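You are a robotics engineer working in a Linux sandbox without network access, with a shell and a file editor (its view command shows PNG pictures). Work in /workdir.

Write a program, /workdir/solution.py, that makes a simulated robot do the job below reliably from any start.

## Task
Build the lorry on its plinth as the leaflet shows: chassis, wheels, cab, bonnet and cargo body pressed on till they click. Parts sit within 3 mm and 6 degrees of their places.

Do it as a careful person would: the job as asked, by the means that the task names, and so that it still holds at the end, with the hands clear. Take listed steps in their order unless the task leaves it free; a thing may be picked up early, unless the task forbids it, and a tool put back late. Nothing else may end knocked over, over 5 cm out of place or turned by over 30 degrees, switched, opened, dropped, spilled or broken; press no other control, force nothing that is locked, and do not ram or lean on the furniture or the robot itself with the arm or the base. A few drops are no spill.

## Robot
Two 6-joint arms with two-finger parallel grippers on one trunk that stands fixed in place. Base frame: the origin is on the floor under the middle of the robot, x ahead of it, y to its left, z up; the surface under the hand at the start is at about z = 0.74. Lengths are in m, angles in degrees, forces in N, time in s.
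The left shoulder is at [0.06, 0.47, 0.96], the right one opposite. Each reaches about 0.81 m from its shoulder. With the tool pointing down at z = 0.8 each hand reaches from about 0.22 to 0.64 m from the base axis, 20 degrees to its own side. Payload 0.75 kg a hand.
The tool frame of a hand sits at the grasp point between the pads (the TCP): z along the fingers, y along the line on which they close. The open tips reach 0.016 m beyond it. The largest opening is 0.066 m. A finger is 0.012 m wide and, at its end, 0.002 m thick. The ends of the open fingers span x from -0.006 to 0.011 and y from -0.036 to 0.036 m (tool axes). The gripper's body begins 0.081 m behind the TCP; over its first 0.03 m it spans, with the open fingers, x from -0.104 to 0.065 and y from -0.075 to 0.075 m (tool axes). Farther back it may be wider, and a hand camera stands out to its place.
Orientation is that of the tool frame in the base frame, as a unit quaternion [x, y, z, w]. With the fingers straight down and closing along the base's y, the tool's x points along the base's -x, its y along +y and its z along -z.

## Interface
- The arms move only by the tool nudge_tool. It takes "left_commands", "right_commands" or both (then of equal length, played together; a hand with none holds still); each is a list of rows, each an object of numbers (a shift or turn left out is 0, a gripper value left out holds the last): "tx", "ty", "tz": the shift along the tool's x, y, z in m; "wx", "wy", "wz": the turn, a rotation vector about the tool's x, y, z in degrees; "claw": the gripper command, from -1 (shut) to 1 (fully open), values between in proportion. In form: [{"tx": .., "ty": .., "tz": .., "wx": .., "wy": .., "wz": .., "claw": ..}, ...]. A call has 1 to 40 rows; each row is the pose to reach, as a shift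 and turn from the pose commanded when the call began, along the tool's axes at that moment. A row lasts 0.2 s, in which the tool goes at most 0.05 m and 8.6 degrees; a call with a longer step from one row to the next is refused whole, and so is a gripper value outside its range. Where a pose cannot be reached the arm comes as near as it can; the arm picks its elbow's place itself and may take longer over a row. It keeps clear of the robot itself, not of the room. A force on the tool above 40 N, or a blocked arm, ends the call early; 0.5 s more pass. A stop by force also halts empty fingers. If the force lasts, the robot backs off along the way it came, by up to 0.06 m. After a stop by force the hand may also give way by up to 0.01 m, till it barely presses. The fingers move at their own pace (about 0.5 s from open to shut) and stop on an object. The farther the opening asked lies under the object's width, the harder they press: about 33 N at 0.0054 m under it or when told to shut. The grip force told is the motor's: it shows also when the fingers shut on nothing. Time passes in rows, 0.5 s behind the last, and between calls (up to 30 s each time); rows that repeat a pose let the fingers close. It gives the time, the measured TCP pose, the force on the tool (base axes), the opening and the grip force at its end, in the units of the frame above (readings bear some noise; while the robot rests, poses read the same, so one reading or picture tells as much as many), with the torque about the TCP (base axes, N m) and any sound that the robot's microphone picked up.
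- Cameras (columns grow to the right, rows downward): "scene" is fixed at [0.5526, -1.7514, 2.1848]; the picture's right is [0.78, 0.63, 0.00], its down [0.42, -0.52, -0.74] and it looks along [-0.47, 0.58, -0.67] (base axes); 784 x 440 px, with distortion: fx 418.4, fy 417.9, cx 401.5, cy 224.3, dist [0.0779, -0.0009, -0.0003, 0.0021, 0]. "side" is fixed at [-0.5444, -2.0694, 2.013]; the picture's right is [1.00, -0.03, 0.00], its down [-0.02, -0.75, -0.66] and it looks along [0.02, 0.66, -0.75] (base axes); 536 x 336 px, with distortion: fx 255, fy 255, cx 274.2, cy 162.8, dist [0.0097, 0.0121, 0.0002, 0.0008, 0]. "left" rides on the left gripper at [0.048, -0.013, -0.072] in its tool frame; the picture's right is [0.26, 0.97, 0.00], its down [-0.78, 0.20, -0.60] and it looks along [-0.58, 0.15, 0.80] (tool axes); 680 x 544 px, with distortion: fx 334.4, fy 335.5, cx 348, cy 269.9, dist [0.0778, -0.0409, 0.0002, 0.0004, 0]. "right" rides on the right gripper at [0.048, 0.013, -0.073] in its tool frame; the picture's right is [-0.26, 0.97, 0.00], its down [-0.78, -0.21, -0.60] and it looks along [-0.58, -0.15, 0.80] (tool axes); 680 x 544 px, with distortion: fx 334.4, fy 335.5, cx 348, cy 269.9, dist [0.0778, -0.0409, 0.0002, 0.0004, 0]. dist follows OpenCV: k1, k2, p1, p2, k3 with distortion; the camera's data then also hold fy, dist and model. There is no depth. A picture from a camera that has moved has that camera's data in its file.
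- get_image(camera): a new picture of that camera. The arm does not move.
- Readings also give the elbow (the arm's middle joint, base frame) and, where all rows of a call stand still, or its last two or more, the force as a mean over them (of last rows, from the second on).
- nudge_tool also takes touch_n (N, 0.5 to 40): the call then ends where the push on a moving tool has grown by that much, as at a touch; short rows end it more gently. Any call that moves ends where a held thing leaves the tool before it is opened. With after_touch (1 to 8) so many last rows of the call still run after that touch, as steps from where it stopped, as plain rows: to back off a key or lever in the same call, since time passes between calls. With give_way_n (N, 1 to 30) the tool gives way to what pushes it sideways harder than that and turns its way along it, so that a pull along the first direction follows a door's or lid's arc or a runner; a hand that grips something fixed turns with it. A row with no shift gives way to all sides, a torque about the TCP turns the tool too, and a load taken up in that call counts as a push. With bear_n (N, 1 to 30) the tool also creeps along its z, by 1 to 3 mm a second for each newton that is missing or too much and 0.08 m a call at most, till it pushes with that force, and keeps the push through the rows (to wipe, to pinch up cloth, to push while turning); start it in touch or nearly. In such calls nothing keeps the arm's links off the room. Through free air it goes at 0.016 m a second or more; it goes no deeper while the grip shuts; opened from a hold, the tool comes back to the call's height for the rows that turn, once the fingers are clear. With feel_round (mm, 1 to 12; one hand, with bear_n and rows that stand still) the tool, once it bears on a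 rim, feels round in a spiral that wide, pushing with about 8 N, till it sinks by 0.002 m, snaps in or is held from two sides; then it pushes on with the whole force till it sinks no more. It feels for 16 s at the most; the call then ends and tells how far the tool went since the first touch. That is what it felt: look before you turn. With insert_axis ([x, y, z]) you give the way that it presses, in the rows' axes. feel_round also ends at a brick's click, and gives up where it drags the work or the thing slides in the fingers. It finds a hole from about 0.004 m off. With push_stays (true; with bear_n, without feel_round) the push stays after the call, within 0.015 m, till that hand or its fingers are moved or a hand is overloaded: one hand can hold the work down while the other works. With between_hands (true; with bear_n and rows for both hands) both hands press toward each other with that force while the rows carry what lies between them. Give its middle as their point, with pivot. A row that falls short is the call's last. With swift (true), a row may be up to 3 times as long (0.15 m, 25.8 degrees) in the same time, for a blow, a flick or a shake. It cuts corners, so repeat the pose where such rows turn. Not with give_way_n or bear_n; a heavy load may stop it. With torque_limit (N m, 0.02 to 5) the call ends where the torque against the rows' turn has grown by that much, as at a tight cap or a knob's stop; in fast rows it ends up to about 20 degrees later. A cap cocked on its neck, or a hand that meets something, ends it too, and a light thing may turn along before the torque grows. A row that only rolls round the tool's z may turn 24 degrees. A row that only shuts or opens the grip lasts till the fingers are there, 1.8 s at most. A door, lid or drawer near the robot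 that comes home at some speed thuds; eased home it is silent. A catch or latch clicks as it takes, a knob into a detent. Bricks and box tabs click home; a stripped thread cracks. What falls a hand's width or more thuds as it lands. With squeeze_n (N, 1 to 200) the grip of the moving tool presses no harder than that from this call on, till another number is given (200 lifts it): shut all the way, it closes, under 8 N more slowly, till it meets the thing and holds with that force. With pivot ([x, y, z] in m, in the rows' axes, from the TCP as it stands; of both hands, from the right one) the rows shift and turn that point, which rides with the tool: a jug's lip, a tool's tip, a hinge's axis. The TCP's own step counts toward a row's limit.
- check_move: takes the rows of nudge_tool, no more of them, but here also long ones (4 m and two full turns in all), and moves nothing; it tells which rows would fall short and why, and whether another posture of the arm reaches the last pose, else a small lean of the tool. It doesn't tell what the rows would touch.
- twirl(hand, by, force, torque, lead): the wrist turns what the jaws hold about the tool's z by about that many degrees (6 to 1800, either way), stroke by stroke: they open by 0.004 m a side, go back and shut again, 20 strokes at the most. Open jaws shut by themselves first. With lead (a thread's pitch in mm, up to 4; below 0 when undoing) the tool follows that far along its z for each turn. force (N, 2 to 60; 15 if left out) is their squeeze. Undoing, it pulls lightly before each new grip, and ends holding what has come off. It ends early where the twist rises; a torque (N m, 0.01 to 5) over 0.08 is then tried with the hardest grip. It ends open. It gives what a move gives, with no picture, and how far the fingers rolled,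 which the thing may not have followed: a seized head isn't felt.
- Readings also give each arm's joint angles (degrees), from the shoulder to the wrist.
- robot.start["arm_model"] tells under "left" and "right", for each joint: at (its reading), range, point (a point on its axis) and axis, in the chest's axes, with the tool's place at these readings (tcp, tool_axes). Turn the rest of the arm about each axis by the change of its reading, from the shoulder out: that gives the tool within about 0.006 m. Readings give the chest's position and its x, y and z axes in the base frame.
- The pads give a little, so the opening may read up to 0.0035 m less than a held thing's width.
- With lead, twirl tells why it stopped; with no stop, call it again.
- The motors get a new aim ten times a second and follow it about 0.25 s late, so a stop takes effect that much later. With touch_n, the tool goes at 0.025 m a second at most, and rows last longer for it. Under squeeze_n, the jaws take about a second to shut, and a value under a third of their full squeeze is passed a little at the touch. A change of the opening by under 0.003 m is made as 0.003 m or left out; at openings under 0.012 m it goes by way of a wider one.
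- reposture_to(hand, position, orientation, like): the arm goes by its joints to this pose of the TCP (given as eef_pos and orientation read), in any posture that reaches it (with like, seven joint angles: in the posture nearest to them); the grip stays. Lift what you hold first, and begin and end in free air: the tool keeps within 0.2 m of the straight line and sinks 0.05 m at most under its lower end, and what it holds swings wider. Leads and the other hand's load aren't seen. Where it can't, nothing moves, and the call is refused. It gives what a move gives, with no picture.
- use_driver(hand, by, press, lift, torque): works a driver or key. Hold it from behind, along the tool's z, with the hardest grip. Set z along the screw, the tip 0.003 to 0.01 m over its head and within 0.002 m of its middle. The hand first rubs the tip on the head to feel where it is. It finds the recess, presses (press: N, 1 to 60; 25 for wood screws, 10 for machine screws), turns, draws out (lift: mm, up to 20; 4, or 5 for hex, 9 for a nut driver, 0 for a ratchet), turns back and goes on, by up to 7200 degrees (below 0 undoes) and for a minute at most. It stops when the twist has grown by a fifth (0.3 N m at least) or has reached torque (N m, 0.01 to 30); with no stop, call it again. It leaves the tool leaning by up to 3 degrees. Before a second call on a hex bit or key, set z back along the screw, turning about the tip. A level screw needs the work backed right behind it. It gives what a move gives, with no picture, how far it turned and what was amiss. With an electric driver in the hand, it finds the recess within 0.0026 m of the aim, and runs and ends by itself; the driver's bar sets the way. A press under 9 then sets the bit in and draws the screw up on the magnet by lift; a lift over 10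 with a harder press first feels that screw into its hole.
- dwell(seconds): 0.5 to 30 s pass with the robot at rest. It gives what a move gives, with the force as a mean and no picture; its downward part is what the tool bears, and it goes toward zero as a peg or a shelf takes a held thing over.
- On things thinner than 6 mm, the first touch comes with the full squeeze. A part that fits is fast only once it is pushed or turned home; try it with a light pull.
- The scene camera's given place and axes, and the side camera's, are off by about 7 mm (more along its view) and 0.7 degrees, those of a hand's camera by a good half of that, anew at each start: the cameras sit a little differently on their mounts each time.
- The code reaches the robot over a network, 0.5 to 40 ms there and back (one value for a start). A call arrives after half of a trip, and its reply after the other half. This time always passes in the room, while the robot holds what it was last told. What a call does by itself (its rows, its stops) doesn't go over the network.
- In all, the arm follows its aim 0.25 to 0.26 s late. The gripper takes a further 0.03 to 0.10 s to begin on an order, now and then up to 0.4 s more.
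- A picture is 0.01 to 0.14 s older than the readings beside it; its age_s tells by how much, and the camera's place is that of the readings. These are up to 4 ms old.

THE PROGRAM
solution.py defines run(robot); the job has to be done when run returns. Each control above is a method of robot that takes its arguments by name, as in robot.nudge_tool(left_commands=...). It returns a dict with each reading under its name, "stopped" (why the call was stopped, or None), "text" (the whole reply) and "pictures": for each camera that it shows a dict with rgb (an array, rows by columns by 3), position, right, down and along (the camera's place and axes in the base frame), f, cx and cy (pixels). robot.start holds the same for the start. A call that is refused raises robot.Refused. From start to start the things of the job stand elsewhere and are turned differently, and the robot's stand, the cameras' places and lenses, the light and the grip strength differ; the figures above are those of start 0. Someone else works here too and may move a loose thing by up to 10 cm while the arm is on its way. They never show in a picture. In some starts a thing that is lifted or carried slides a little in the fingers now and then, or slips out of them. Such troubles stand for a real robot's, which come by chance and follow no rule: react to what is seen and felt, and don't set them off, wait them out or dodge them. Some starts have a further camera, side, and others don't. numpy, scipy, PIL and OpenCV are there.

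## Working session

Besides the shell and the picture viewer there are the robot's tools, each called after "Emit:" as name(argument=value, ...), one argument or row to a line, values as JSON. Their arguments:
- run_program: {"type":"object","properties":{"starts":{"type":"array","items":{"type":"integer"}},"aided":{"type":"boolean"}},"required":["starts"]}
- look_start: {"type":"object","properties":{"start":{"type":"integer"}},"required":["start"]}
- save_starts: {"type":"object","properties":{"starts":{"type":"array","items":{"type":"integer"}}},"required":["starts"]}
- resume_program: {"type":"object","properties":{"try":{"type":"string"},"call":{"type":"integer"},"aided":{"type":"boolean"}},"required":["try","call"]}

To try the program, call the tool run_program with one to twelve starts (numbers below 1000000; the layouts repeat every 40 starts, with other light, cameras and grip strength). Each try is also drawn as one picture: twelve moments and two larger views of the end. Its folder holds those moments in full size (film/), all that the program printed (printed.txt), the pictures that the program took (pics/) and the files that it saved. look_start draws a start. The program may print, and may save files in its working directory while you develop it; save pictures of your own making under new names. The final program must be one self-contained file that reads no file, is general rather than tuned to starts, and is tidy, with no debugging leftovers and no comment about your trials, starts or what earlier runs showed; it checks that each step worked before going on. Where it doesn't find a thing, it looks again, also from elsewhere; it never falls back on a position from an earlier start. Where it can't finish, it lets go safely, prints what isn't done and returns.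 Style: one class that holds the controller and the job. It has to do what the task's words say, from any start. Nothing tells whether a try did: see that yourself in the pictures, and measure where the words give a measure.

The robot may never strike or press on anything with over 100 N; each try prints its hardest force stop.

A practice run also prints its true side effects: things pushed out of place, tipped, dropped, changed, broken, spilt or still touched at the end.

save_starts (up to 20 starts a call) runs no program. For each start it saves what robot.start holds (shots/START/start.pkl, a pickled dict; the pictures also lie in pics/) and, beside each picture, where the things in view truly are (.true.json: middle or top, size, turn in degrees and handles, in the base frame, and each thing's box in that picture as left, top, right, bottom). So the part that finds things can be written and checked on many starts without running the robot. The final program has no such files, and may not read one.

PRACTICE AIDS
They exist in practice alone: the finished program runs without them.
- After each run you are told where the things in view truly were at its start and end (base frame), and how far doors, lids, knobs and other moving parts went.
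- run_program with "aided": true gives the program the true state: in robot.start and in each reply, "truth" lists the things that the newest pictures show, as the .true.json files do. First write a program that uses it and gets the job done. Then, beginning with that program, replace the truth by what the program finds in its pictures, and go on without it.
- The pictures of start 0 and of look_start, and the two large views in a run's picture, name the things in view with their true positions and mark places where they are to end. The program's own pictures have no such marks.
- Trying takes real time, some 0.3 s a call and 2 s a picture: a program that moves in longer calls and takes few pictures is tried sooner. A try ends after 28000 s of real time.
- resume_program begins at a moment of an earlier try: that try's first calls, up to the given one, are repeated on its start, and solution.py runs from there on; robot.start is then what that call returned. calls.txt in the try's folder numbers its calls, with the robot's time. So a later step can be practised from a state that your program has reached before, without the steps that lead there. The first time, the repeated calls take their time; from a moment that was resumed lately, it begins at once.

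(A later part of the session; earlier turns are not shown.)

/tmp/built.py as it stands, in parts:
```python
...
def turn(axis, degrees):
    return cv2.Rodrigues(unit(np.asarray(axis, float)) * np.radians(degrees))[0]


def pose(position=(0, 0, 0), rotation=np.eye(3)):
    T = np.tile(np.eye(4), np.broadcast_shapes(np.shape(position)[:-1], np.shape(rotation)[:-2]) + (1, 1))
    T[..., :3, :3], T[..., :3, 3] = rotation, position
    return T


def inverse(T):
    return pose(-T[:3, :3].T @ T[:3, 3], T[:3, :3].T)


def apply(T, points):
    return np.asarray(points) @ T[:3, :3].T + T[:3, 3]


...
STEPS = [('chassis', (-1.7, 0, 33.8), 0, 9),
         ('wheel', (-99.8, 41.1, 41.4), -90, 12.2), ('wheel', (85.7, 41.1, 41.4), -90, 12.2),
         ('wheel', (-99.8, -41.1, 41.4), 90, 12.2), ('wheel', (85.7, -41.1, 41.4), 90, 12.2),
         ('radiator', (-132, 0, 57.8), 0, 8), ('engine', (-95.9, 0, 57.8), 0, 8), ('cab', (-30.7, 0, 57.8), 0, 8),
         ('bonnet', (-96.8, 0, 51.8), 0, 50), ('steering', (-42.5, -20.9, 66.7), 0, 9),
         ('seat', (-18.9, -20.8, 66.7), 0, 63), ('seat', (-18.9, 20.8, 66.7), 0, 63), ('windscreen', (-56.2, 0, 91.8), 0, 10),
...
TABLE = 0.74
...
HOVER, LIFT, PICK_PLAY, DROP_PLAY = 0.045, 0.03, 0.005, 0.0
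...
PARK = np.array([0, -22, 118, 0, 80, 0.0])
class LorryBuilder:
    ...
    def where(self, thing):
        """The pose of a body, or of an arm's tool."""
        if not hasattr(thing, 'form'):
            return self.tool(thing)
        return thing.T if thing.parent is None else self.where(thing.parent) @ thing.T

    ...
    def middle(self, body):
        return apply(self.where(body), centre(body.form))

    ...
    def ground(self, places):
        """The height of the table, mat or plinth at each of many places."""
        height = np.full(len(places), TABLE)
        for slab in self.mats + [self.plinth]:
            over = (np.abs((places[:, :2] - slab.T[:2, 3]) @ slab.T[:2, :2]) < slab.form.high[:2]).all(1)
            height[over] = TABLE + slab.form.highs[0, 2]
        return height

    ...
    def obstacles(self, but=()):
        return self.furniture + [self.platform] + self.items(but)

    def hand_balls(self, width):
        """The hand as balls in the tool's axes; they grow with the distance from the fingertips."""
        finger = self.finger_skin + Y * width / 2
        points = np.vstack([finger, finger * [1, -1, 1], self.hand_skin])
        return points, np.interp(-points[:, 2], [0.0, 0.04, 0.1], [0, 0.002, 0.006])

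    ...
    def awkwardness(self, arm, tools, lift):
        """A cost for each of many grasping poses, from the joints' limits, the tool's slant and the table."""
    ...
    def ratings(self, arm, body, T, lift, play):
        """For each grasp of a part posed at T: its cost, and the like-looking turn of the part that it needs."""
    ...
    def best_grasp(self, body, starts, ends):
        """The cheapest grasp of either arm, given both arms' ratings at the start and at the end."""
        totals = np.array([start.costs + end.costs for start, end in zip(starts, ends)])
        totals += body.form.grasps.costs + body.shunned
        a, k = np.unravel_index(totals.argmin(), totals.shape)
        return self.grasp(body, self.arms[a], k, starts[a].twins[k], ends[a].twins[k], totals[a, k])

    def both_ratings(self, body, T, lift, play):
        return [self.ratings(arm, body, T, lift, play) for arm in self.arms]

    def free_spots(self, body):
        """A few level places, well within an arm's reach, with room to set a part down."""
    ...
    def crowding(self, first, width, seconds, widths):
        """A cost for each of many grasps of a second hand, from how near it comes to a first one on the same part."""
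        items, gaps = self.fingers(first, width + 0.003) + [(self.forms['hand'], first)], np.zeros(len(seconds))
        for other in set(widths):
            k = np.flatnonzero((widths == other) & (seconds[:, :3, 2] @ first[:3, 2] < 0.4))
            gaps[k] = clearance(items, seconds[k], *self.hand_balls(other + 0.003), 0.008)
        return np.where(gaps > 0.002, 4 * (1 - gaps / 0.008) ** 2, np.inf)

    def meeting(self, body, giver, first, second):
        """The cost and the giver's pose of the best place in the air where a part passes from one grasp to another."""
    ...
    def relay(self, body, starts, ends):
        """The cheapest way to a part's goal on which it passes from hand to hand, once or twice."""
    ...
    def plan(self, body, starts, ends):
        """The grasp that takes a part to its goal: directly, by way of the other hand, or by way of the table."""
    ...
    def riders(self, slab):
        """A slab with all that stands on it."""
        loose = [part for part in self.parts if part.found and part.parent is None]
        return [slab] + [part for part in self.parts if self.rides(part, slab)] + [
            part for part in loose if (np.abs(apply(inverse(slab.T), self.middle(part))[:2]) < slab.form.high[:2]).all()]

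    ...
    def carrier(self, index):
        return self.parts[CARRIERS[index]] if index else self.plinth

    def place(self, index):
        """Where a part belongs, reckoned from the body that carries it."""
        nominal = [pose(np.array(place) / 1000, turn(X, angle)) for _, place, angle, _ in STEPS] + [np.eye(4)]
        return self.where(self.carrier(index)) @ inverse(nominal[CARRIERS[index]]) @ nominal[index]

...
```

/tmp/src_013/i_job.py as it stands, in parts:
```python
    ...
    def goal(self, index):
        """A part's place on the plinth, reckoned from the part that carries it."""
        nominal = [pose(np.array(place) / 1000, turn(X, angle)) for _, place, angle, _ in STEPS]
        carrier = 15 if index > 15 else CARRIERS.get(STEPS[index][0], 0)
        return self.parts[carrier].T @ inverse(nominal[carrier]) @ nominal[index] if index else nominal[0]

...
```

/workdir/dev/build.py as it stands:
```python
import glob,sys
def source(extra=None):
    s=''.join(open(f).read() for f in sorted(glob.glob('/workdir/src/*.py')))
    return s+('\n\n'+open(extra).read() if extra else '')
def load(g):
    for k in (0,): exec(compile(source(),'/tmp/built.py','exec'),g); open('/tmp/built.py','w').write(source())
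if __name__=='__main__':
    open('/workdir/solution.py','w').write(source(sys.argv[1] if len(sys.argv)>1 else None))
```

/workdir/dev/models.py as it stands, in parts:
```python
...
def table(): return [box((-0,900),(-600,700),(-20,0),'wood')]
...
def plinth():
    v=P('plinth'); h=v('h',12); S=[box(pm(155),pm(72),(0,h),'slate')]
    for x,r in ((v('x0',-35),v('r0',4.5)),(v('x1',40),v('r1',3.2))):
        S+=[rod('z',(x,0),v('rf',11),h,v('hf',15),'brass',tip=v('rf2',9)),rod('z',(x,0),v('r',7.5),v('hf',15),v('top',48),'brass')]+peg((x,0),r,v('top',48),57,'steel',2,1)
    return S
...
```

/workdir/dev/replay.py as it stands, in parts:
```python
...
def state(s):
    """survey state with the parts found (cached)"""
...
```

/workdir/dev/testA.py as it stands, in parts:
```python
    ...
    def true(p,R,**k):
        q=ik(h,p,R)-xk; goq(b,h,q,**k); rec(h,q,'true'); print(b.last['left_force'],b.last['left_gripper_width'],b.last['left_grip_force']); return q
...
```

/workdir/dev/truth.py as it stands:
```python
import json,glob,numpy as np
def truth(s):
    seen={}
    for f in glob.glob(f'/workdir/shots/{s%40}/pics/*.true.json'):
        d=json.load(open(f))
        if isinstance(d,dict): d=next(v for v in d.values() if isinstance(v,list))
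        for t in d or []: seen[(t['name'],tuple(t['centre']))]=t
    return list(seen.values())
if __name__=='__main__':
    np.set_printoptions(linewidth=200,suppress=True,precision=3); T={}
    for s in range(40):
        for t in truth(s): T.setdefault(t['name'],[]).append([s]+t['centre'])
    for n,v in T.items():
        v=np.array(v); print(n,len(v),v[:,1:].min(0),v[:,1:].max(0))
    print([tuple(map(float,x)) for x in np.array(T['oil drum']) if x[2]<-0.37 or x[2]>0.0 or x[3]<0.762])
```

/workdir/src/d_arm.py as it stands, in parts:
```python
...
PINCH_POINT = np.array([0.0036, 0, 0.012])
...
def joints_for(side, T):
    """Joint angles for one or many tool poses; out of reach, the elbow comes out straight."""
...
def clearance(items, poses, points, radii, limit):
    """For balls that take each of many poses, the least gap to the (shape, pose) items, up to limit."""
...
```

```bash
sleep 45; cat /tmp/a.txt; cd /workdir; grep -n "def room" -A32 src/g_move.py; grep -n "def obstacles" -A25 src/*.py
```

```text
step 16 drum
  y 0.03 360:  0.2  1.7 | 380:  0.2  2.0 | 400:  0.3  2.3 | 415:  0.4  3.4 | 430:  0.4  3.8 | 445:  0.6  4.4 | 460:  0.8  inf | 480:  1.4  inf
  y 0.055 360:  0.2  2.1 | 380:  0.2  2.5 | 400:  0.2  3.5 | 415:  0.3  4.1 | 430:  0.3  5.0 | 445:  0.4  inf | 460:  0.5  inf | 480:  0.7  inf
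  y 0.075 360:  0.1  2.5 | 380:  0.2  3.5 | 400:  0.2  4.4 | 415:  0.2  inf | 430:  0.3  inf | 445:  0.3  inf | 460:  0.4  inf | 480:  0.5  inf
  y 0.105 360:  0.1  3.9 | 380:  0.1  5.6 | 400:  0.1  inf | 415:  0.2  inf | 430:  0.2  inf | 445:  0.2  inf | 460:  0.3  inf | 480:  0.3  inf
step 17 drum
  y 0.03 360:  0.5  0.6 | 380:  0.7  0.8 | 400:  0.9  1.1 | 415:  1.2  1.5 | 430:  1.8  2.2 | 445:  2.7  3.2 | 460:  3.2  3.6 | 480:  3.9  4.3
189:    def room(self, arm, q, width, items, limit=0.008, load=None):
190-        """The least gap between the items and an arm, with the body that it holds, at each of many readings."""
191-        chain = forward(arm.side, q + self.misreading(arm, q))
192-        points, radii = self.hand_balls(width)
193-        if load:
194-            extra = apply(load.T, load.form.points[load.form.lottery < 0.25])
195-            points, radii = np.vstack([points, extra]), np.r_[radii, np.zeros(len(extra))]
196-        forearms = pose(chain.points[:, 2], chain.axes[:, 3, :, None] * -arm.side * Z)
197-        return np.minimum(clearance(items, chain.tool, points, radii, limit),
198-                          clearance(items, forearms, np.linspace(0 * Z, FOREARM * Z, 8), 0.04, limit))
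199-
200-    def route(self, arm, q):
201-        """Waypoints of the lowest clear way to a reading, with the hand drawn back at its ends if need be; or none."""
202-        items, options = self.obstacles([arm.held]) + self.limbs(self.other(arm)), []
203-        for backs in ((0, 0), (0, 0.07), (0.07, 0), (0.07, 0.07)):
204-            ends = [self.joints(arm, self.tool(arm, end) @ pose(-Z * back)) if back else end
205-                    for end, back in zip((arm.q, q), backs)]
206-            if any(back and joint_room(end) < -3 for end, back in zip(ends, backs)):
207-                continue
208-            for height in (0, 0.05, 0.1, 0.16, 0.22):
209-                top = self.tool(arm, np.array(ends))[:, 2, 3].max() + height
210-                route = [arm.q, ends[0]] + [self.raised(arm, end, top) for end in ends if height] + [ends[1], q]
211-                route = route[:1] + [b for a, b in zip(route, route[1:]) if a is not b]
212-                path = np.vstack([np.linspace(a, b, int(np.abs(b - a).max() / 1.5) + 2) for a, b in zip(route, route[1:])])
213-                gaps = self.room(arm, path, arm.width, items, 0.025, arm.held)
214-                tips = self.tool(arm, path)[:, :3, 3]
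215-                wanted = np.minimum(*[gaps[k] - 0.002 + 0.15 * np.linalg.norm(tips - tips[k], axis=1) for k in (0, -1)])
216-                if gaps.min() > min(gaps[0], gaps[-1], 0.002) - 0.001:
217-                    options.append(((gaps - np.minimum(wanted, 0.024)).min(), route))
218-                    if options[-1][0] > 0:
219-                        break
220-            if options:
221-                return max(options, key=lambda option: option[0])[1][1:]
src/g_move.py:180:    def obstacles(self, but=()):
src/g_move.py-181-        return self.furniture + [self.platform] + self.items(but)
src/g_move.py-182-
src/g_move.py-183-    def hand_balls(self, width):
src/g_move.py-184-        """The hand as balls in the tool's axes; they grow with the distance from the fingertips."""
src/g_move.py-185-        finger = self.finger_skin + Y * width / 2
src/g_move.py-186-        points = np.vstack([finger, finger * [1, -1, 1], self.hand_skin])
src/g_move.py-187-        return points, np.interp(-points[:, 2], [0.0, 0.04, 0.1], [0, 0.002, 0.006])
src/g_move.py-188-
src/g_move.py-189-    def room(self, arm, q, width, items, limit=0.008, load=None):
src/g_move.py-190-        """The least gap between the items and an arm, with the body that it holds, at each of many readings."""
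src/g_move.py-191-        chain = forward(arm.side, q + self.misreading(arm, q))
src/g_move.py-192-        points, radii = self.hand_balls(width)
src/g_move.py-193-        if load:
src/g_move.py-194-            extra = apply(load.T, load.form.points[load.form.lottery < 0.25])
src/g_move.py-195-            points, radii = np.vstack([points, extra]), np.r_[radii, np.zeros(len(extra))]
src/g_move.py-196-        forearms = pose(chain.points[:, 2], chain.axes[:, 3, :, None] * -arm.side * Z)
src/g_move.py-197-        return np.minimum(clearance(items, chain.tool, points, radii, limit),
src/g_move.py-198-                          clearance(items, forearms, np.linspace(0 * Z, FOREARM * Z, 8), 0.04, limit))
src/g_move.py-199-
src/g_move.py-200-    def route(self, arm, q):
src/g_move.py-201-        """Waypoints of the lowest clear way to a reading, with the hand drawn back at its ends if need be; or none."""
src/g_move.py-202-        items, options = self.obstacles([arm.held]) + self.limbs(self.other(arm)), []
src/g_move.py-203-        for backs in ((0, 0), (0, 0.07), (0.07, 0), (0.07, 0.07)):
src/g_move.py-204-            ends = [self.joints(arm, self.tool(arm, end) @ pose(-Z * back)) if back else end
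src/g_move.py-205-                    for end, back in zip((arm.q, q), backs)]
```

```bash
sleep 120; cat /tmp/a.txt | tail -16; cd /workdir; ps aux | grep q11 | head -3
```

```text
step 16 drum
  y 0.03 360:  0.2  1.7 | 380:  0.2  2.0 | 400:  0.3  2.3 | 415:  0.4  3.4 | 430:  0.4  3.8 | 445:  0.6  4.4 | 460:  0.8  inf | 480:  1.4  inf
  y 0.055 360:  0.2  2.1 | 380:  0.2  2.5 | 400:  0.2  3.5 | 415:  0.3  4.1 | 430:  0.3  5.0 | 445:  0.4  inf | 460:  0.5  inf | 480:  0.7  inf
  y 0.075 360:  0.1  2.5 | 380:  0.2  3.5 | 400:  0.2  4.4 | 415:  0.2  inf | 430:  0.3  inf | 445:  0.3  inf | 460:  0.4  inf | 480:  0.5  inf
  y 0.105 360:  0.1  3.9 | 380:  0.1  5.6 | 400:  0.1  inf | 415:  0.2  inf | 430:  0.2  inf | 445:  0.2  inf | 460:  0.3  inf | 480:  0.3  inf
step 17 drum
  y 0.03 360:  0.5  0.6 | 380:  0.7  0.8 | 400:  0.9  1.1 | 415:  1.2  1.5 | 430:  1.8  2.2 | 445:  2.7  3.2 | 460:  3.2  3.6 | 480:  3.9  4.3
  y 0.055 360:  0.4  1.1 | 380:  0.5  1.4 | 400:  0.6  2.0 | 415:  0.7  2.5 | 430:  0.9  3.3 | 445:  1.2  3.8 | 460:  1.8  4.3 | 480:  3.1  inf
  y 0.075 360:  0.3  1.8 | 380:  0.4  2.0 | 400:  0.4  2.4 | 415:  0.5  3.4 | 430:  0.6  3.8 | 445:  0.8  4.4 | 460:  1.0  inf | 480:  1.7  inf
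agent    17938  0.0  0.1   5260  4252 ?        S    13:45   0:00 /bin/sh dev/py q11.py 18,19,16,17
agent    18082  0.0  0.0   4320  2680 ?        S    13:52   0:00 grep q11
```

```bash
sleep 200; cat /tmp/a.txt | tail -11; cd /workdir; python3 - <<'E'
import json,glob
for s in (11,20,36,16,15,39,29,0,3,28):
    t=json.load(open(sorted(glob.glob(f'/workdir/shots/{s}/pics/*scene*.true.json'))[0]))
    L=t if isinstance(t,list) else next(v for v in t.values() if isinstance(v,list))
    print(s,[(x['name'],[round(v*1e3) for v in x.get('centre',x.get('top',[0]))[:2]],x.get('yaw',x.get('turn'))) for x in L if 'mat' in x['name'] or 'plinth' in x['name']])
E
```

```text
  y 0.105 360:  0.3  2.2 | 380:  0.3  2.7 | 400:  0.3  3.7 | 415:  0.4  4.4 | 430:  0.4  inf | 445:  0.5  inf | 460:  0.6  inf | 480:  0.8  inf
step 18 wheel
  y 0.03 360:  0.8  3.1 | 380:  1.0  4.1 | 400:  1.3  inf | 415:  1.7  inf | 430:  2.5  inf | 445:  3.7  inf | 460:  inf  inf | 480:  inf  inf
  y 0.055 360:  0.6  inf | 380:  0.8  inf | 400:  0.9  inf | 415:  1.1  inf | 430:  1.4  inf | 445:  1.8  inf | 460:  3.0  inf | 480:  inf  inf
  y 0.075 360:  0.5  inf | 380:  0.6  inf | 400:  0.7  inf | 415:  0.9  inf | 430:  1.1  inf | 445:  1.3  inf | 460:  1.7  inf | 480:  3.3  inf
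  y 0.105 360:  0.4  inf | 380:  0.4  inf | 400:  0.6  inf | 415:  0.7  inf | 430:  0.8  inf | 445:  0.9  inf | 460:  1.1  inf | 480:  1.5  inf
step 19 tailgate
  y 0.03 360:  1.5  2.1 | 380:  1.7  2.6 | 400:  2.0  3.1 | 415:  2.4  4.2 | 430:  2.8  inf | 445:  3.6  inf | 460:  inf  inf | 480:  inf  inf
  y 0.055 360:  1.4  2.6 | 380:  1.6  3.0 | 400:  1.7  4.6 | 415:  2.0  inf | 430:  2.4  inf | 445:  2.9  inf | 460:  3.9  inf | 480:  inf  inf
  y 0.075 360:  1.3  2.9 | 380:  1.4  4.0 | 400:  1.6  inf | 415:  1.8  inf | 430:  2.1  inf | 445:  2.6  inf | 460:  3.2  inf | 480:  inf  inf
  y 0.105 360:  1.3  4.9 | 380:  1.3  inf | 400:  1.5  inf | 415:  1.6  inf | 430:  1.8  inf | 445:  2.1  inf | 460:  2.7  inf | 480:  3.8  inf
11 [('slate plinth', [555, 55], -92.0)]
20 [('slate plinth', [564, 53], -84.0)]
36 [('slate plinth', [559, 43], -84.0)]
16 [('slate plinth', [527, 55], -90.0)]
15 [('slate plinth', [513, 40], -85.0)]
39 [('slate plinth', [511, 48], -85.0)]
29 [('slate plinth', [507, 42], -89.0)]
0 [('slate plinth', [505, 102], -92.0)]
3 [('slate plinth', [362, 45], -89.0)]
28 [('slate plinth', [370, 53], -91.0)]
```

```bash
cd /workdir && cat > dev/q12.py <<'E'
from replay import *
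s=int(sys.argv[1]); index=int(sys.argv[2]); px,py=map(float,sys.argv[3:5]); shift=float(sys.argv[5])
b=state(s); np.set_printoptions(precision=1,suppress=True,linewidth=200)
print('mats',[m.T[:3,3]*1e3 for m in b.mats],'table',b.table[1][:3,3]*1e3)
m=b.mats[1]
for body in b.riders(m):
    if body.parent is None: body.T=pose((-shift,0,0))@body.T
b.plinth.T=pose((px,py,TABLE))
for i in range(index):
  body=b.parts[i]; T=b.place(i); body.parent=b.carrier(i); body.T=inverse(b.where(body.parent))@T; body.found=True; body.fitted=True
for a in b.arms: a.q=PARK*1.0
body=b.parts[index]; goal=b.place(index); t=time.time()
print('at',b.middle(body)*1e3,body.T[:3,2])
starts,ends=b.both_ratings(body,b.where(body),Z*LIFT,PICK_PLAY),b.both_ratings(body,goal,goal[:3,2]*(STEPS[index][3]/1000+0.015),0)
g=body.form.grasps
print('starts',[(r.costs+g.costs).min() for r in starts],'ends',[(r.costs+g.costs).min() for r in ends],time.time()-t)
print('direct',b.best_grasp(body,starts,ends).cost); r=b.relay(body,starts,ends); print('relay',r.cost,time.time()-t)
print('spots',[p[:2]*1e3 for p in b.free_spots(body)])
p=b.plan(body,starts,ends); print('plan',p.cost,p.arm.name,p.stop,time.time()-t)
E
sed -i '1s/.*/from replay import *\nimport time/' dev/q12.py; (dev/py q12.py 11 18 0.422 0.09 0.06 > /tmp/a.txt 2>&1 &); dev/py q12.py 11 18 0.431 0.0736 0.06; sleep 5; cat /tmp/a.txt
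```

```text
mats [array([557. , 331. , 739.9]), array([ 560.9, -230.3,  740. ])] table [557. 331. 740.]
at [ 542.4 -300.   757.8] [-0. -0.  1.]
starts [np.float64(inf), np.float64(0.17304719377830996)] ends [np.float64(1.109184120034179), np.float64(inf)] 4.075921058654785
direct inf
relay inf 5.279110670089722
spots [array([ 440., -100.]), array([ 500., -100.]), array([ 440., -160.]), array([440., 340.]), array([440., 600.]), array([440., 280.]), array([ 460., -480.]), array([ 460., -540.]), array([ 440., -240.])]
plan 33.795265587313004 right [[ 1.   0.   0.   0.4]
 [ 0.   1.   0.  -0.2]
 [ 0.   0.   1.   0.8]
 [ 0.   0.   0.   1. ]] 7.8071393966674805
```

```bash
sleep 10; cat /tmp/a.txt; cd /workdir; grep -E "^ *[0-9]+ 18 wheel: (plan|SETBACK|result)" runs/02[3-7]_start*/log.txt | cut -c1-170
```

```text
mats [array([557. , 331. , 739.9]), array([ 560.9, -230.3,  740. ])] table [557. 331. 740.]
at [ 542.4 -300.   757.8] [-0. -0.  1.]
starts [np.float64(inf), np.float64(0.17304719377830996)] ends [np.float64(0.823858103256739), np.float64(inf)] 4.349743366241455
direct inf
relay inf 5.738195419311523
spots [array([440., -20.]), array([ 440., -100.]), array([500., -20.]), array([440., 340.]), array([440., 600.]), array([440., 280.]), array([ 460., -480.]), array([ 460., -540.]), array([ 440., -240.])]
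plan 9.352975568919366 right [[ 1.   0.   0.   0.4]
 [ 0.   1.   0.  -0.1]
 [ 0.   0.   1.   0.8]
 [ 0.   0.   0.   1. ]] 13.008077621459961
runs/024_start1/log.txt:  622 18 wheel: plan right 34.2 regrasp True [ 3.6  0.  12. ] [  0. 180.   0.]
runs/024_start1/log.txt:  639 18 wheel: SETBACK RuntimeError('the wheel is not where it was') 
runs/024_start1/log.txt:  692 18 wheel: plan right 34.0 regrasp True [-3.6 -0.  12. ] [180.   0.   0.]
runs/024_start1/log.txt:  761 18 wheel: plan right 34.5 regrasp True [ 7.9  0.  11.7] [  -0.  -157.5   -0. ]
runs/024_start1/log.txt:  805 18 wheel: plan right 34.6 regrasp True [-7.9 -0.  11.7] [176.5   0.   35.1]
runs/024_start1/log.txt:  851 18 wheel: plan right 34.6 regrasp True [-1.3  0.  14.5] [  0.  157.5   0. ]
runs/024_start1/log.txt:  865 18 wheel: SETBACK RuntimeError('the wheel is not where it was') 
runs/024_start1/log.txt:  931 18 wheel: plan right 34.5 regrasp True [ 1.3 -0.  14.5] [-176.5   -0.    35.1]
runs/024_start24/log.txt:  957 18 wheel: plan right 33.9 regrasp True [ 3.6  0.  12. ] [  0. 180.   0.]
runs/024_start24/log.txt: 1038 18 wheel: plan right 33.9 regrasp True [-3.6 -0.  12. ] [180.   0.   0.]
runs/024_start24/log.txt: 1110 18 wheel: plan right 34.5 regrasp True [-7.9 -0.  11.7] [176.5   0.   35.1]
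runs/024_start24/log.txt: 1160 18 wheel: plan right 34.5 regrasp True [ 7.9  0.  11.7] [  -0.  -157.5   -0. ]
runs/024_start24/log.txt: 1204 18 wheel: plan right 34.5 regrasp True [-1.3  0.  14.5] [  0.  157.5   0. ]
runs/024_start24/log.txt: 1214 18 wheel: SETBACK RuntimeError('the wheel is not where it was') 
runs/024_start9/log.txt:  700 18 wheel: plan right 6.4 regrasp True [ 5.1  0.  13.4] [  -0.  -172.5   -0. ]
runs/024_start9/log.txt:  740 18 wheel: plan left 2.1 regrasp False [ 1.3 -0.  14.5] [-176.5   -0.    35.1]
runs/024_start9/log.txt:  809 18 wheel: result [0.2 1.4 0.6] score 0.53 click False 
runs/025_start1/log.txt:  278 18 wheel: plan right 6.6 regrasp True hands 0 [ 3.6  0.  12. ] [  0. 180.   0.]
runs/025_start1/log.txt:  332 18 wheel: plan left 2.4 regrasp False hands 0 [-2.9  0.  14.2] [  0. 150.   0.]
runs/025_start1/log.txt:  410 18 wheel: result [0.2 1.7 0.4] score 0.49 click False 
runs/027_start0/log.txt: 2376 18 wheel: plan right 5.5 regrasp True hands 0 [-3.6 -0.  12. ] [180.   0.   0.]
runs/027_start0/log.txt: 2435 18 wheel: plan left 1.4 regrasp False hands 0 [ 0.4  0.  12.5] [  0. 165.   0.]
runs/027_start0/log.txt: 2518 18 wheel: result [0.2 1.3 0.4] score 0.48 click False 
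runs/027_start2/log.txt: 2438 18 wheel: plan right 5.6 regrasp True hands 0 [ 3.6  0.  12. ] [  0. 180.   0.]
runs/027_start2/log.txt: 2492 18 wheel: plan left 1.6 regrasp False hands 0 [-1.3  0.  14.5] [  0.  157.5   0. ]
runs/027_start2/log.txt: 2575 18 wheel: result [0.1 1.5 0.7] score 0.46 click False 
runs/027_start3/log.txt: 2136 18 wheel: plan right 5.9 regrasp True hands 0 [ 5.1  0.  11.4] [  -0.  -172.5   -0. ]
runs/027_start3/log.txt: 2188 18 wheel: plan left 1.7 regrasp False hands 0 [ 0.4  0.  14.5] [  0. 165.   0.]
runs/027_start3/log.txt: 2279 18 wheel: result [0.1 1.7 0.2] score 0.48 click False 
```

```bash
cd /workdir && cat >> dev/q12.py <<'E'
if len(sys.argv)>6:
    I=np.flatnonzero(np.isfinite(starts[1].costs)); J=np.flatnonzero(np.isfinite(ends[0].costs)); print(len(I),len(J),len(g.tools),body.form.size)
    tilt=lambda T:np.degrees(np.arccos(-T[...,2,2]))
    print('start tilts',sorted(set(np.round(tilt(g.tools[I])))),'end tilts',sorted(set(np.round(tilt(g.tools[J])))))
    sec=(g.twins@g.tools[J,None]); out=[]
    for i in I:
        c=b.crowding(g.tools[i],g.widths[i],sec.reshape(-1,4,4),np.repeat(g.widths[J],len(g.twins))).reshape(len(J),-1)
        tot=c+ends[0].costs[J,None]+g.costs[J,None]+starts[1].costs[i]+g.costs[i]
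        if np.isfinite(tot.min()):
            j,t=np.unravel_index(tot.argmin(),tot.shape); out.append((tot.min(),i,J[j],t,c[j,t]))
    for tot,i,j,t,c in sorted(out)[:10]:
        print('%.1f crowd %.1f tilt %.0f %.0f twin %d'%(tot,c,tilt(g.tools[i]),tilt(g.tools[j]),t*15),'meeting %.1f'%b.meeting(body,b.right,g.tools[i],g.twins[t]@g.tools[j])[0])
E
dev/py q12.py 11 18 0.431 0.0736 0.06 x | tail -13; grep -n "def shortlist" -A14 src/*.py; grep -n "def ground" -A10 src/*.py
```

```text
mats [array([557. , 331. , 739.9]), array([ 560.9, -230.3,  740. ])] table [557. 331. 740.]
at [ 542.4 -300.   757.8] [-0. -0.  1.]
starts [np.float64(inf), np.float64(0.17304719377830996)] ends [np.float64(1.109184120034179), np.float64(inf)] 4.036038160324097
direct inf
relay inf 5.30594801902771
spots [array([ 440., -100.]), array([ 500., -100.]), array([ 440., -160.]), array([440., 340.]), array([440., 600.]), array([440., 280.]), array([ 460., -480.]), array([ 460., -540.]), array([ 440., -240.])]
plan 33.795265587313004 right [[ 1.   0.   0.   0.4]
 [ 0.   1.   0.  -0.2]
 [ 0.   0.   1.   0.8]
 [ 0.   0.   0.   1. ]] 7.840373992919922
54 16 288 0.07592670052939215
start tilts [np.float64(0.0), np.float64(8.0), np.float64(15.0), np.float64(22.0), np.float64(23.0), np.float64(30.0), np.float64(38.0), np.float64(45.0), np.float64(52.0), np.float64(53.0)] end tilts [np.float64(8.0), np.float64(15.0), np.float64(22.0), np.float64(23.0)]
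src/d_arm.py:101:def shortlist(tools, costs, count):
src/d_arm.py-102-    """The indices of the cheapest few tool poses that differ clearly from each other."""
src/d_arm.py-103-    kept, left = [], np.argsort(costs)[:np.isfinite(costs).sum()]
src/d_arm.py-104-    while len(left) and len(kept) < count:
src/d_arm.py-105-        kept.append(left[0])
src/d_arm.py-106-        left = left[np.linalg.norm((tools[left] - tools[left[0]]) * [1, 1, 1, 50], axis=(1, 2)) > 0.5]
src/d_arm.py-107-    return np.array(kept, int)
src/d_arm.py-108-
src/d_arm.py-109-
src/d_arm.py-110-def opening_for(width, play):
src/d_arm.py-111-    return float(np.clip(width + 2 * play, 0.013, FULL_OPENING))
src/d_arm.py-112-
src/d_arm.py-113-
src/d_arm.py-114-def camera_mount(side):
src/d_arm.py-115-    u, _, v = np.linalg.svd(np.array([[0.257 * side, 0.9665, 0], [-0.775, 0.206 * side, -0.597], [-0.577, 0.153 * side, 0.802]]).T)
src/f_find.py:79:    def ground(self, places):
src/f_find.py-80-        """The height of the table, mat or plinth at each of many places."""
src/f_find.py-81-        height = np.full(len(places), TABLE)
src/f_find.py-82-        for slab in self.mats + [self.plinth]:
src/f_find.py-83-            over = (np.abs((places[:, :2] - slab.T[:2, 3]) @ slab.T[:2, :2]) < slab.form.high[:2]).all(1)
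src/f_find.py-84-            height[over] = TABLE + slab.form.highs[0, 2]
src/f_find.py-85-        return height
src/f_find.py-86-
src/f_find.py-87-    def mask(self, view, body=None):
src/f_find.py-88-        """Notes where a view shows bare backdrop, or strikes one more body out of that."""
src/f_find.py-89-        rays = sight(view, pixel_grid((0, 0), view.size, 2))
```

```bash
cd /workdir && cat > dev/q13.py <<'E'
from replay import *
import time
s=int(sys.argv[1]); index=18; px,py=map(float,sys.argv[2:4]); shift=0.06
b=state(s); np.set_printoptions(precision=1,suppress=True,linewidth=200)
m=b.mats[1]
for body in b.riders(m):
    if body.parent is None: body.T=pose((-shift,0,0))@body.T
b.plinth.T=pose((px,py,TABLE))
for i in range(index):
  body=b.parts[i]; T=b.place(i); body.parent=b.carrier(i); body.T=inverse(b.where(body.parent))@T; body.found=True; body.fitted=True
b.parts[19].found=False
body=b.parts[index]; g=body.form.grasps
for y in (-0.03,-0.095,-0.11,-0.13,-0.15):
    row=[]
    for x in (0.385,0.40,0.42,0.44):
        T=pose((x,y,b.ground(np.array([[x,y]]))[0]+0.0091))
        row.append('%.0f: %4.1f'%(x*1e3,(b.ratings(b.left,body,T,Z*LIFT,PICK_PLAY).costs+g.costs).min()))
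    print(y,' | '.join(row),flush=True)
E
(dev/py q13.py 11 0.422 0.09 > /tmp/a.txt 2>&1 &); dev/py q13.py 11 0.431 0.0736; sleep 3; cat /tmp/a.txt; grep -n "def clearance" -A28 src/*.py
```

```text
-0.03 385:  inf | 400:  inf | 420:  inf | 440:  inf
-0.095 385:  1.5 | 400:  1.6 | 420:  2.3 | 440:  2.6
-0.11 385:  1.6 | 400:  1.7 | 420:  2.0 | 440:  2.4
-0.13 385:  1.9 | 400:  2.1 | 420:  2.3 | 440:  2.7
-0.15 385:  2.3 | 400:  2.6 | 420:  2.9 | 440:  3.6
-0.03 385:  inf | 400:  inf | 420:  inf | 440:  inf
-0.095 385:  1.4 | 400:  1.5 | 420:  1.7 | 440:  1.9
-0.11 385:  1.6 | 400:  1.7 | 420:  1.9 | 440:  2.1
-0.13 385:  1.9 | 400:  2.1 | 420:  2.3 | 440:  2.7
-0.15 385:  2.3 | 400:  2.6 | 420:  2.9 | 440:  3.4
src/d_arm.py:147:def clearance(items, poses, points, radii, limit):
src/d_arm.py-148-    """For balls that take each of many poses, the least gap to the (shape, pose) items, up to limit."""
src/d_arm.py-149-    least, count = np.full(len(poses), limit), -(-len(points) // 40)
src/d_arm.py-150-    picks = np.resize(np.arange(len(points)), (count, min(40, len(points))))
src/d_arm.py-151-    points, radii = points[picks], np.broadcast_to(radii, len(points))[picks]
src/d_arm.py-152-    middles = (points.min(1) + points.max(1)) / 2
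src/d_arm.py-153-    reaches = (np.linalg.norm(points - middles[:, None], axis=2) + radii).max(1)[:, None] + limit
src/d_arm.py-154-    for form, T in items:
src/d_arm.py-155-        relative = inverse(T) @ poses
src/d_arm.py-156-        local = middles @ np.swapaxes(relative[:, :3, :3], 1, 2) + relative[:, None, :3, 3]
src/d_arm.py-157-        k, group = np.nonzero(((local + reaches > form.low) & (local - reaches < form.high)).all(2) & (least[:, None] > -0.01))
src/d_arm.py-158-        if not len(k):
src/d_arm.py-159-            continue
src/d_arm.py-160-        local = (points[group] @ np.swapaxes(relative[k, :3, :3], 1, 2) + relative[k, None, :3, 3]).reshape(-1, 3)
src/d_arm.py-161-        k, radius = np.repeat(k, picks.shape[1]), radii[group].ravel()
src/d_arm.py-162-        near = ((local > form.low - limit - radii.max()) & (local < form.high + limit + radii.max())).all(1)
src/d_arm.py-163-        k, radius, local = k[near], radius[near], local[near]
src/d_arm.py-164-        for planes, low, high in zip(form.planes, form.lows, form.highs) if len(k) else ():
src/d_arm.py-165-            near = ((local > low - limit - radius.max()) & (local < high + limit + radius.max())).all(1)
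src/d_arm.py-166-            np.minimum.at(least, k[near], (local[near] @ planes[:, :3].T - planes[:, 3]).max(1) - radius[near])
src/d_arm.py-167-    return least
src/d_arm.py-168-
src/d_arm.py-169-
src/d_arm.py-170-def sights_along(along, distance):
src/d_arm.py-171-    """Ways to look at a point, each a direction, a distance and a cost, that come near the one that is wanted."""
src/d_arm.py-172-    along = unit(along)
src/d_arm.py-173-    leaning = [turn(axis, lean) @ along for axis in (X, Y, X + Y, X - Y) for lean in (-30, -15, 15, 30)]
src/d_arm.py-174-    return [(direction, distance * scale, (1 - direction @ along) * 2500 + abs(scale - 1) * 300)
src/d_arm.py-175-            for direction in leaning + [along] for scale in (1, 0.8, 1.25, 1.6)]
```

```bash
cd /workdir && cat >> dev/q12.py <<'E'
else:
    stops=b.stops(body); tools=g.twins[::3]@g.tools[:,None]
    for k,stop in enumerate(stops):
        if stop[2,2]>0.9 and stop[1,3]>-0.2 and stop[1,3]<0:
            at=[(b.awkwardness(arm,stop@tools,Z*LIFT).min(1)+g.costs) for arm in b.arms]
            drops,picks=(b.both_ratings(body,stop,Z*LIFT,play) for play in (DROP_PLAY,PICK_PLAY))
            print(stop[:3,3]*1e3,'est',(at[1]+starts[1].costs).min(),(at[0]+ends[0].costs).min(),'full',b.best_grasp(body,starts,drops).cost,b.best_grasp(body,picks,ends).cost)
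            I=np.isfinite(picks[0].costs); J=np.isfinite(ends[0].costs); tilt=lambda T:np.round(np.degrees(np.arctan2(T[...,0,2],-T[...,2,2]))*np.sign(T[...,1,1]))
            print('   pick',sorted(set(tilt(g.tools[I]))),'end',sorted(set(tilt(g.tools[J]))))
E
dev/py q12.py 11 18 0.431 0.0736 0.06 | tail -7
```

```text
 [ 0.   0.   0.   1. ]] 8.447711944580078
[ 440.  -100.   757.1] est 0.37732432139333627 inf full 0.44718480967384944 inf
   pick [np.float64(-30.0), np.float64(30.0), np.float64(53.0)] end [np.float64(-15.0), np.float64(-8.0), np.float64(-7.0), np.float64(15.0), np.float64(22.0), np.float64(23.0)]
[ 500.  -100.   757.1] est 0.6144865109299591 inf full 0.7389993215146522 inf
   pick [] end [np.float64(-15.0), np.float64(-8.0), np.float64(-7.0), np.float64(15.0), np.float64(22.0), np.float64(23.0)]
[ 440.  -160.   757.1] est 0.2948909347954136 inf full 0.3248316307211109 inf
   pick [] end [np.float64(-15.0), np.float64(-8.0), np.float64(-7.0), np.float64(15.0), np.float64(22.0), np.float64(23.0)]
```

```bash
cd /workdir && grep -n "JOINT_LOW\|HAND\b.*=\|UPPER_ARM.*=" src/d_arm.py | head -4; cat > dev/q14.py <<'E'
from replay import *
b=state(11); np.set_printoptions(precision=1,suppress=True,linewidth=200)
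for a in b.arms: a.calibration[:]=0
for p in b.parts: p.found=False
for m in b.mats: m.found=False
index=14
b.plinth.T=pose((0.4,0.05,TABLE))
for i in range(index):
  body=b.parts[i]; T=b.place(i); body.parent=b.carrier(i); body.T=inverse(b.where(body.parent))@T; body.found=True; body.fitted=True
body=b.parts[index]; g=body.form.grasps
for x,y,yaw in ((0.38,0.075,0),(0.415,0.075,0),(0.425,0.085,0),(0.425,0.085,-6),(0.425,0.085,6),(0.435,0.085,0),(0.435,0.085,6),(0.435,0.085,12)):
    b.plinth.T=pose((x,y,TABLE),turn(Z,yaw)); goal=b.place(index)
    r=b.ratings(b.left,body,goal,goal[:3,2]*0.023,0); tot=r.costs+g.costs
    for k in np.argsort(tot)[:2]:
        if np.isfinite(tot[k]):
            T=goal@r.twins[k]@g.tools[k]
            print(x,y,yaw,'%.1f'%tot[k],'lean %.1f'%np.degrees(np.arcsin((inverse(goal)@T)[0,2])),apply(inverse(goal)@T,PINCH_POINT)*1e3,joints_for(1,T),joints_for(1,T@pose(-Z*HOVER)))
    if np.isinf(tot).all(): print(x,y,yaw,'inf')
b.plinth.T=pose((0.38,0.1,TABLE)); goal=b.place(index)
for x in (0,3,5,7):
  for flip in (0,180):
    row=[]
    for lean in (0,3,6,9,12,15):
        T=goal@pose((x/1000,0,0.021),turn(Y,-lean)@turn(X,180)@turn(Z,flip))@pose(-PINCH_POINT)
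        way=np.array([T@pose(-Z*k) for k in (0,0.015,0.03,0.045)])
        row.append('%.0f:%.1f'%(np.degrees(np.arcsin((inverse(goal)@T)[0,2])),1e3*clearance(b.obstacles([body]),way,*b.hand_balls(0.058),0.02).min()))
    print(x,flip,' '.join(row))
E
dev/py q14.py; sed -n 1,60p src/d_arm.py
```

```text
6:UPPER_ARM, FOREARM, HAND, CRANK = 0.30594, 0.3, 0.1997, 11.31
7:JOINT_LOW, JOINT_HIGH = np.array([-100, -95, 22, -140, 9, -170]), np.array([120, 68, 165, 140, 122, 170])
68:    return np.minimum(q - JOINT_LOW, JOINT_HIGH - q).min(-1)
0.38 0.075 0 1.0 lean -15.0 [ 3.  0. 21.] [45.2 50.2 56.  10.6 84.6 43.2] [44.3 49.9 48.1 10.4 92.8 43.9]
0.38 0.075 0 1.0 lean -15.0 [ 3.  0. 21.] [45.2 50.2 56.  10.6 84.6 43.2] [44.3 49.9 48.1 10.4 92.8 43.9]
0.415 0.075 0 2.5 lean -15.0 [ 3.  0. 21.] [42.7 57.8 41.2 10.1 92.1 42.1] [ 42.   60.7  27.1  10.2 103.2  43.3]
0.415 0.075 0 2.5 lean -15.0 [ 3.  0. 21.] [42.7 57.8 41.2 10.1 92.1 42.1] [ 42.   60.7  27.1  10.2 103.2  43.3]
0.425 0.085 0 2.7 lean -15.0 [ 3.  0. 21.] [41.3 58.1 40.6  9.9 92.6 40.8] [ 40.6  61.4  25.8  10.  104.1  42.1]
0.425 0.085 0 2.7 lean -15.0 [ 3.  0. 21.] [41.3 58.1 40.6  9.9 92.6 40.8] [ 40.6  61.4  25.8  10.  104.1  42.1]
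0.425 0.085 -6 inf
0.425 0.085 6 1.9 lean -15.0 [ 3. -0. 21.] [40.8 56.2 44.3 10.9 89.9 45.8] [40.  57.7 33.  10.9 99.7 46.8]
0.425 0.085 6 1.9 lean -15.0 [ 3. -0. 21.] [40.8 56.2 44.3 10.9 89.9 45.8] [40.  57.7 33.  10.9 99.7 46.8]
0.435 0.085 0 inf
0.435 0.085 6 3.0 lean -15.0 [ 3. -0. 21.] [40.2 59.  38.8 10.8 92.6 45.7] [ 39.3  62.7  23.1  11.  104.5  47.1]
0.435 0.085 6 3.0 lean -15.0 [ 3. -0. 21.] [40.2 59.  38.8 10.8 92.6 45.7] [ 39.3  62.7  23.1  11.  104.5  47.1]
0.435 0.085 12 2.0 lean -15.0 [ 3. -0. 21.] [39.7 56.8 43.1 11.7 89.6 50.6] [38.8 58.3 31.8 11.7 99.3 51.7]
0.435 0.085 12 2.0 lean -15.0 [ 3. -0. 21.] [39.7 56.8 43.1 11.7 89.6 50.6] [38.8 58.3 31.8 11.7 99.3 51.7]
0 0 0:-6.3 3:-7.3 6:-8.2 9:-8.3 12:-7.6 15:-8.5
0 180 0:-5.6 3:-6.9 6:-8.4 9:-8.5 12:-8.0 15:-8.6
3 0 0:-6.3 3:-7.3 6:-8.2 9:-8.3 12:-7.6 15:-8.4
3 180 0:-5.6 3:-6.9 6:-8.4 9:-8.5 12:-7.2 15:-8.6
5 0 0:-5.8 3:-7.3 6:-8.2 9:-7.4 12:-7.6 15:-8.4
5 180 0:-5.6 3:-6.9 6:-8.4 9:-8.5 12:-7.2 15:-8.6
7 0 0:-5.6 3:-7.3 6:-8.2 9:-7.4 12:-7.6 15:-8.4
7 180 0:-5.6 3:-6.9 6:-8.4 9:-7.1 12:-7.2 15:-8.6


# ---------------------------------------------------------------- the arm (side 1 is the left one; degrees)

TABLE = 0.74
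UPPER_ARM, FOREARM, HAND, CRANK = 0.30594, 0.3, 0.1997, 11.31
JOINT_LOW, JOINT_HIGH = np.array([-100, -95, 22, -140, 9, -170]), np.array([120, 68, 165, 140, 122, 170])
JOINT_ZERO = np.array([0, 0.09, -0.11, 0, 0.04, -0.06])
FULL_OPENING = 0.066
PINCH_POINT = np.array([0.0036, 0, 0.012])
TIP_CORNERS = np.array([[x, y, 0.0157] for x in (-0.0014, 0.0086) for y in (-0.002, 0.002)])
# How far each joint gives under load, in degrees per N m.
COMPLIANCE = np.array([0.39, 0.145, 0.18, 0.8, 0.32, 4.5])
# The share of its aim's lead that a joint makes up in one call while it sticks.
CREEPING = np.array([0.045, 0.025, 0.08, 0.06, 0.06, 0.06])


def about(axis, degrees):
    """Turns about a unit axis by any array of angles."""
    K, angles = np.cross(np.eye(3), axis), np.radians(degrees)[..., None, None]
    return np.eye(3) + np.sin(angles) * K + (1 - np.cos(angles)) * (K @ K)


def forward(side, q):
    """The tool pose for one or many sets of joint angles, with each joint's axis and a point on it."""
    q = np.asarray(q, float)
    waist = about(Z, -side * q[..., 0])
    fore = waist @ about(Y, q[..., 1] + q[..., 2])
    rolled = fore @ about(Z, -side * q[..., 3])
    tool = np.tile(np.eye(4), q.shape[:-1] + (1, 1))
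    tool[..., :3, :3] = rolled @ about(Y, q[..., 4]) @ about(Z, -side * q[..., 5])
    shoulder = np.zeros(q.shape[:-1] + (3,)) + [0.06, 0.47 * side, 0.96]
    elbow = shoulder + (waist @ about(Y, q[..., 1] + CRANK))[..., 2] * UPPER_ARM
    wrist = elbow + fore[..., 2] * FOREARM
    tool[..., :3, 3] = wrist + tool[..., :3, 2] * HAND
    axes = [-side * waist[..., 2], waist[..., 1], waist[..., 1], -side * fore[..., 2], rolled[..., 1], -side * tool[..., :3, 2]]
    return Record(tool=tool, axes=np.stack(axes, -2), points=np.stack([shoulder, shoulder, elbow, wrist, wrist, wrist], -2))


def joints_for(side, T):
    """Joint angles for one or many tool poses; out of reach, the elbow comes out straight."""
    wrist = T[..., :3, 3] - T[..., :3, 2] * HAND - [0.06, 0.47 * side, 0.96]
    cosine = ((wrist ** 2).sum(-1) - UPPER_ARM ** 2 - FOREARM ** 2) / (2 * UPPER_ARM * FOREARM)
    bend = np.arccos(np.clip(cosine, -1, 1))
    waist = np.degrees(np.arctan2(wrist[..., 1], wrist[..., 0]))
    lift = np.degrees(np.arctan2(np.hypot(wrist[..., 0], wrist[..., 1]), wrist[..., 2])
                      - np.arctan2(FOREARM * np.sin(bend), UPPER_ARM + FOREARM * np.cos(bend)))
    M = np.swapaxes(about(Z, waist) @ about(Y, lift + np.degrees(bend)), -1, -2) @ T[..., :3, :3]
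    roll, pitch, spin = np.degrees([np.arctan2(M[..., 1, 2], M[..., 0, 2]), np.arccos(np.clip(M[..., 2, 2], -1, 1)),
                                    np.arctan2(M[..., 2, 1], -M[..., 2, 0])])
    return np.stack([-side * waist, lift - CRANK, np.degrees(bend) + CRANK, -side * roll, pitch, -side * spin], -1)


def point_rates(side, q, point):
    """How far a point in the tool's axes moves, and how far the tool turns, for a degree of each joint."""
    chain = forward(side, q)
    return np.radians(np.c_[np.cross(chain.axes, apply(chain.tool, point) - chain.points), chain.axes].T)


def fused(side, T, angles):
```

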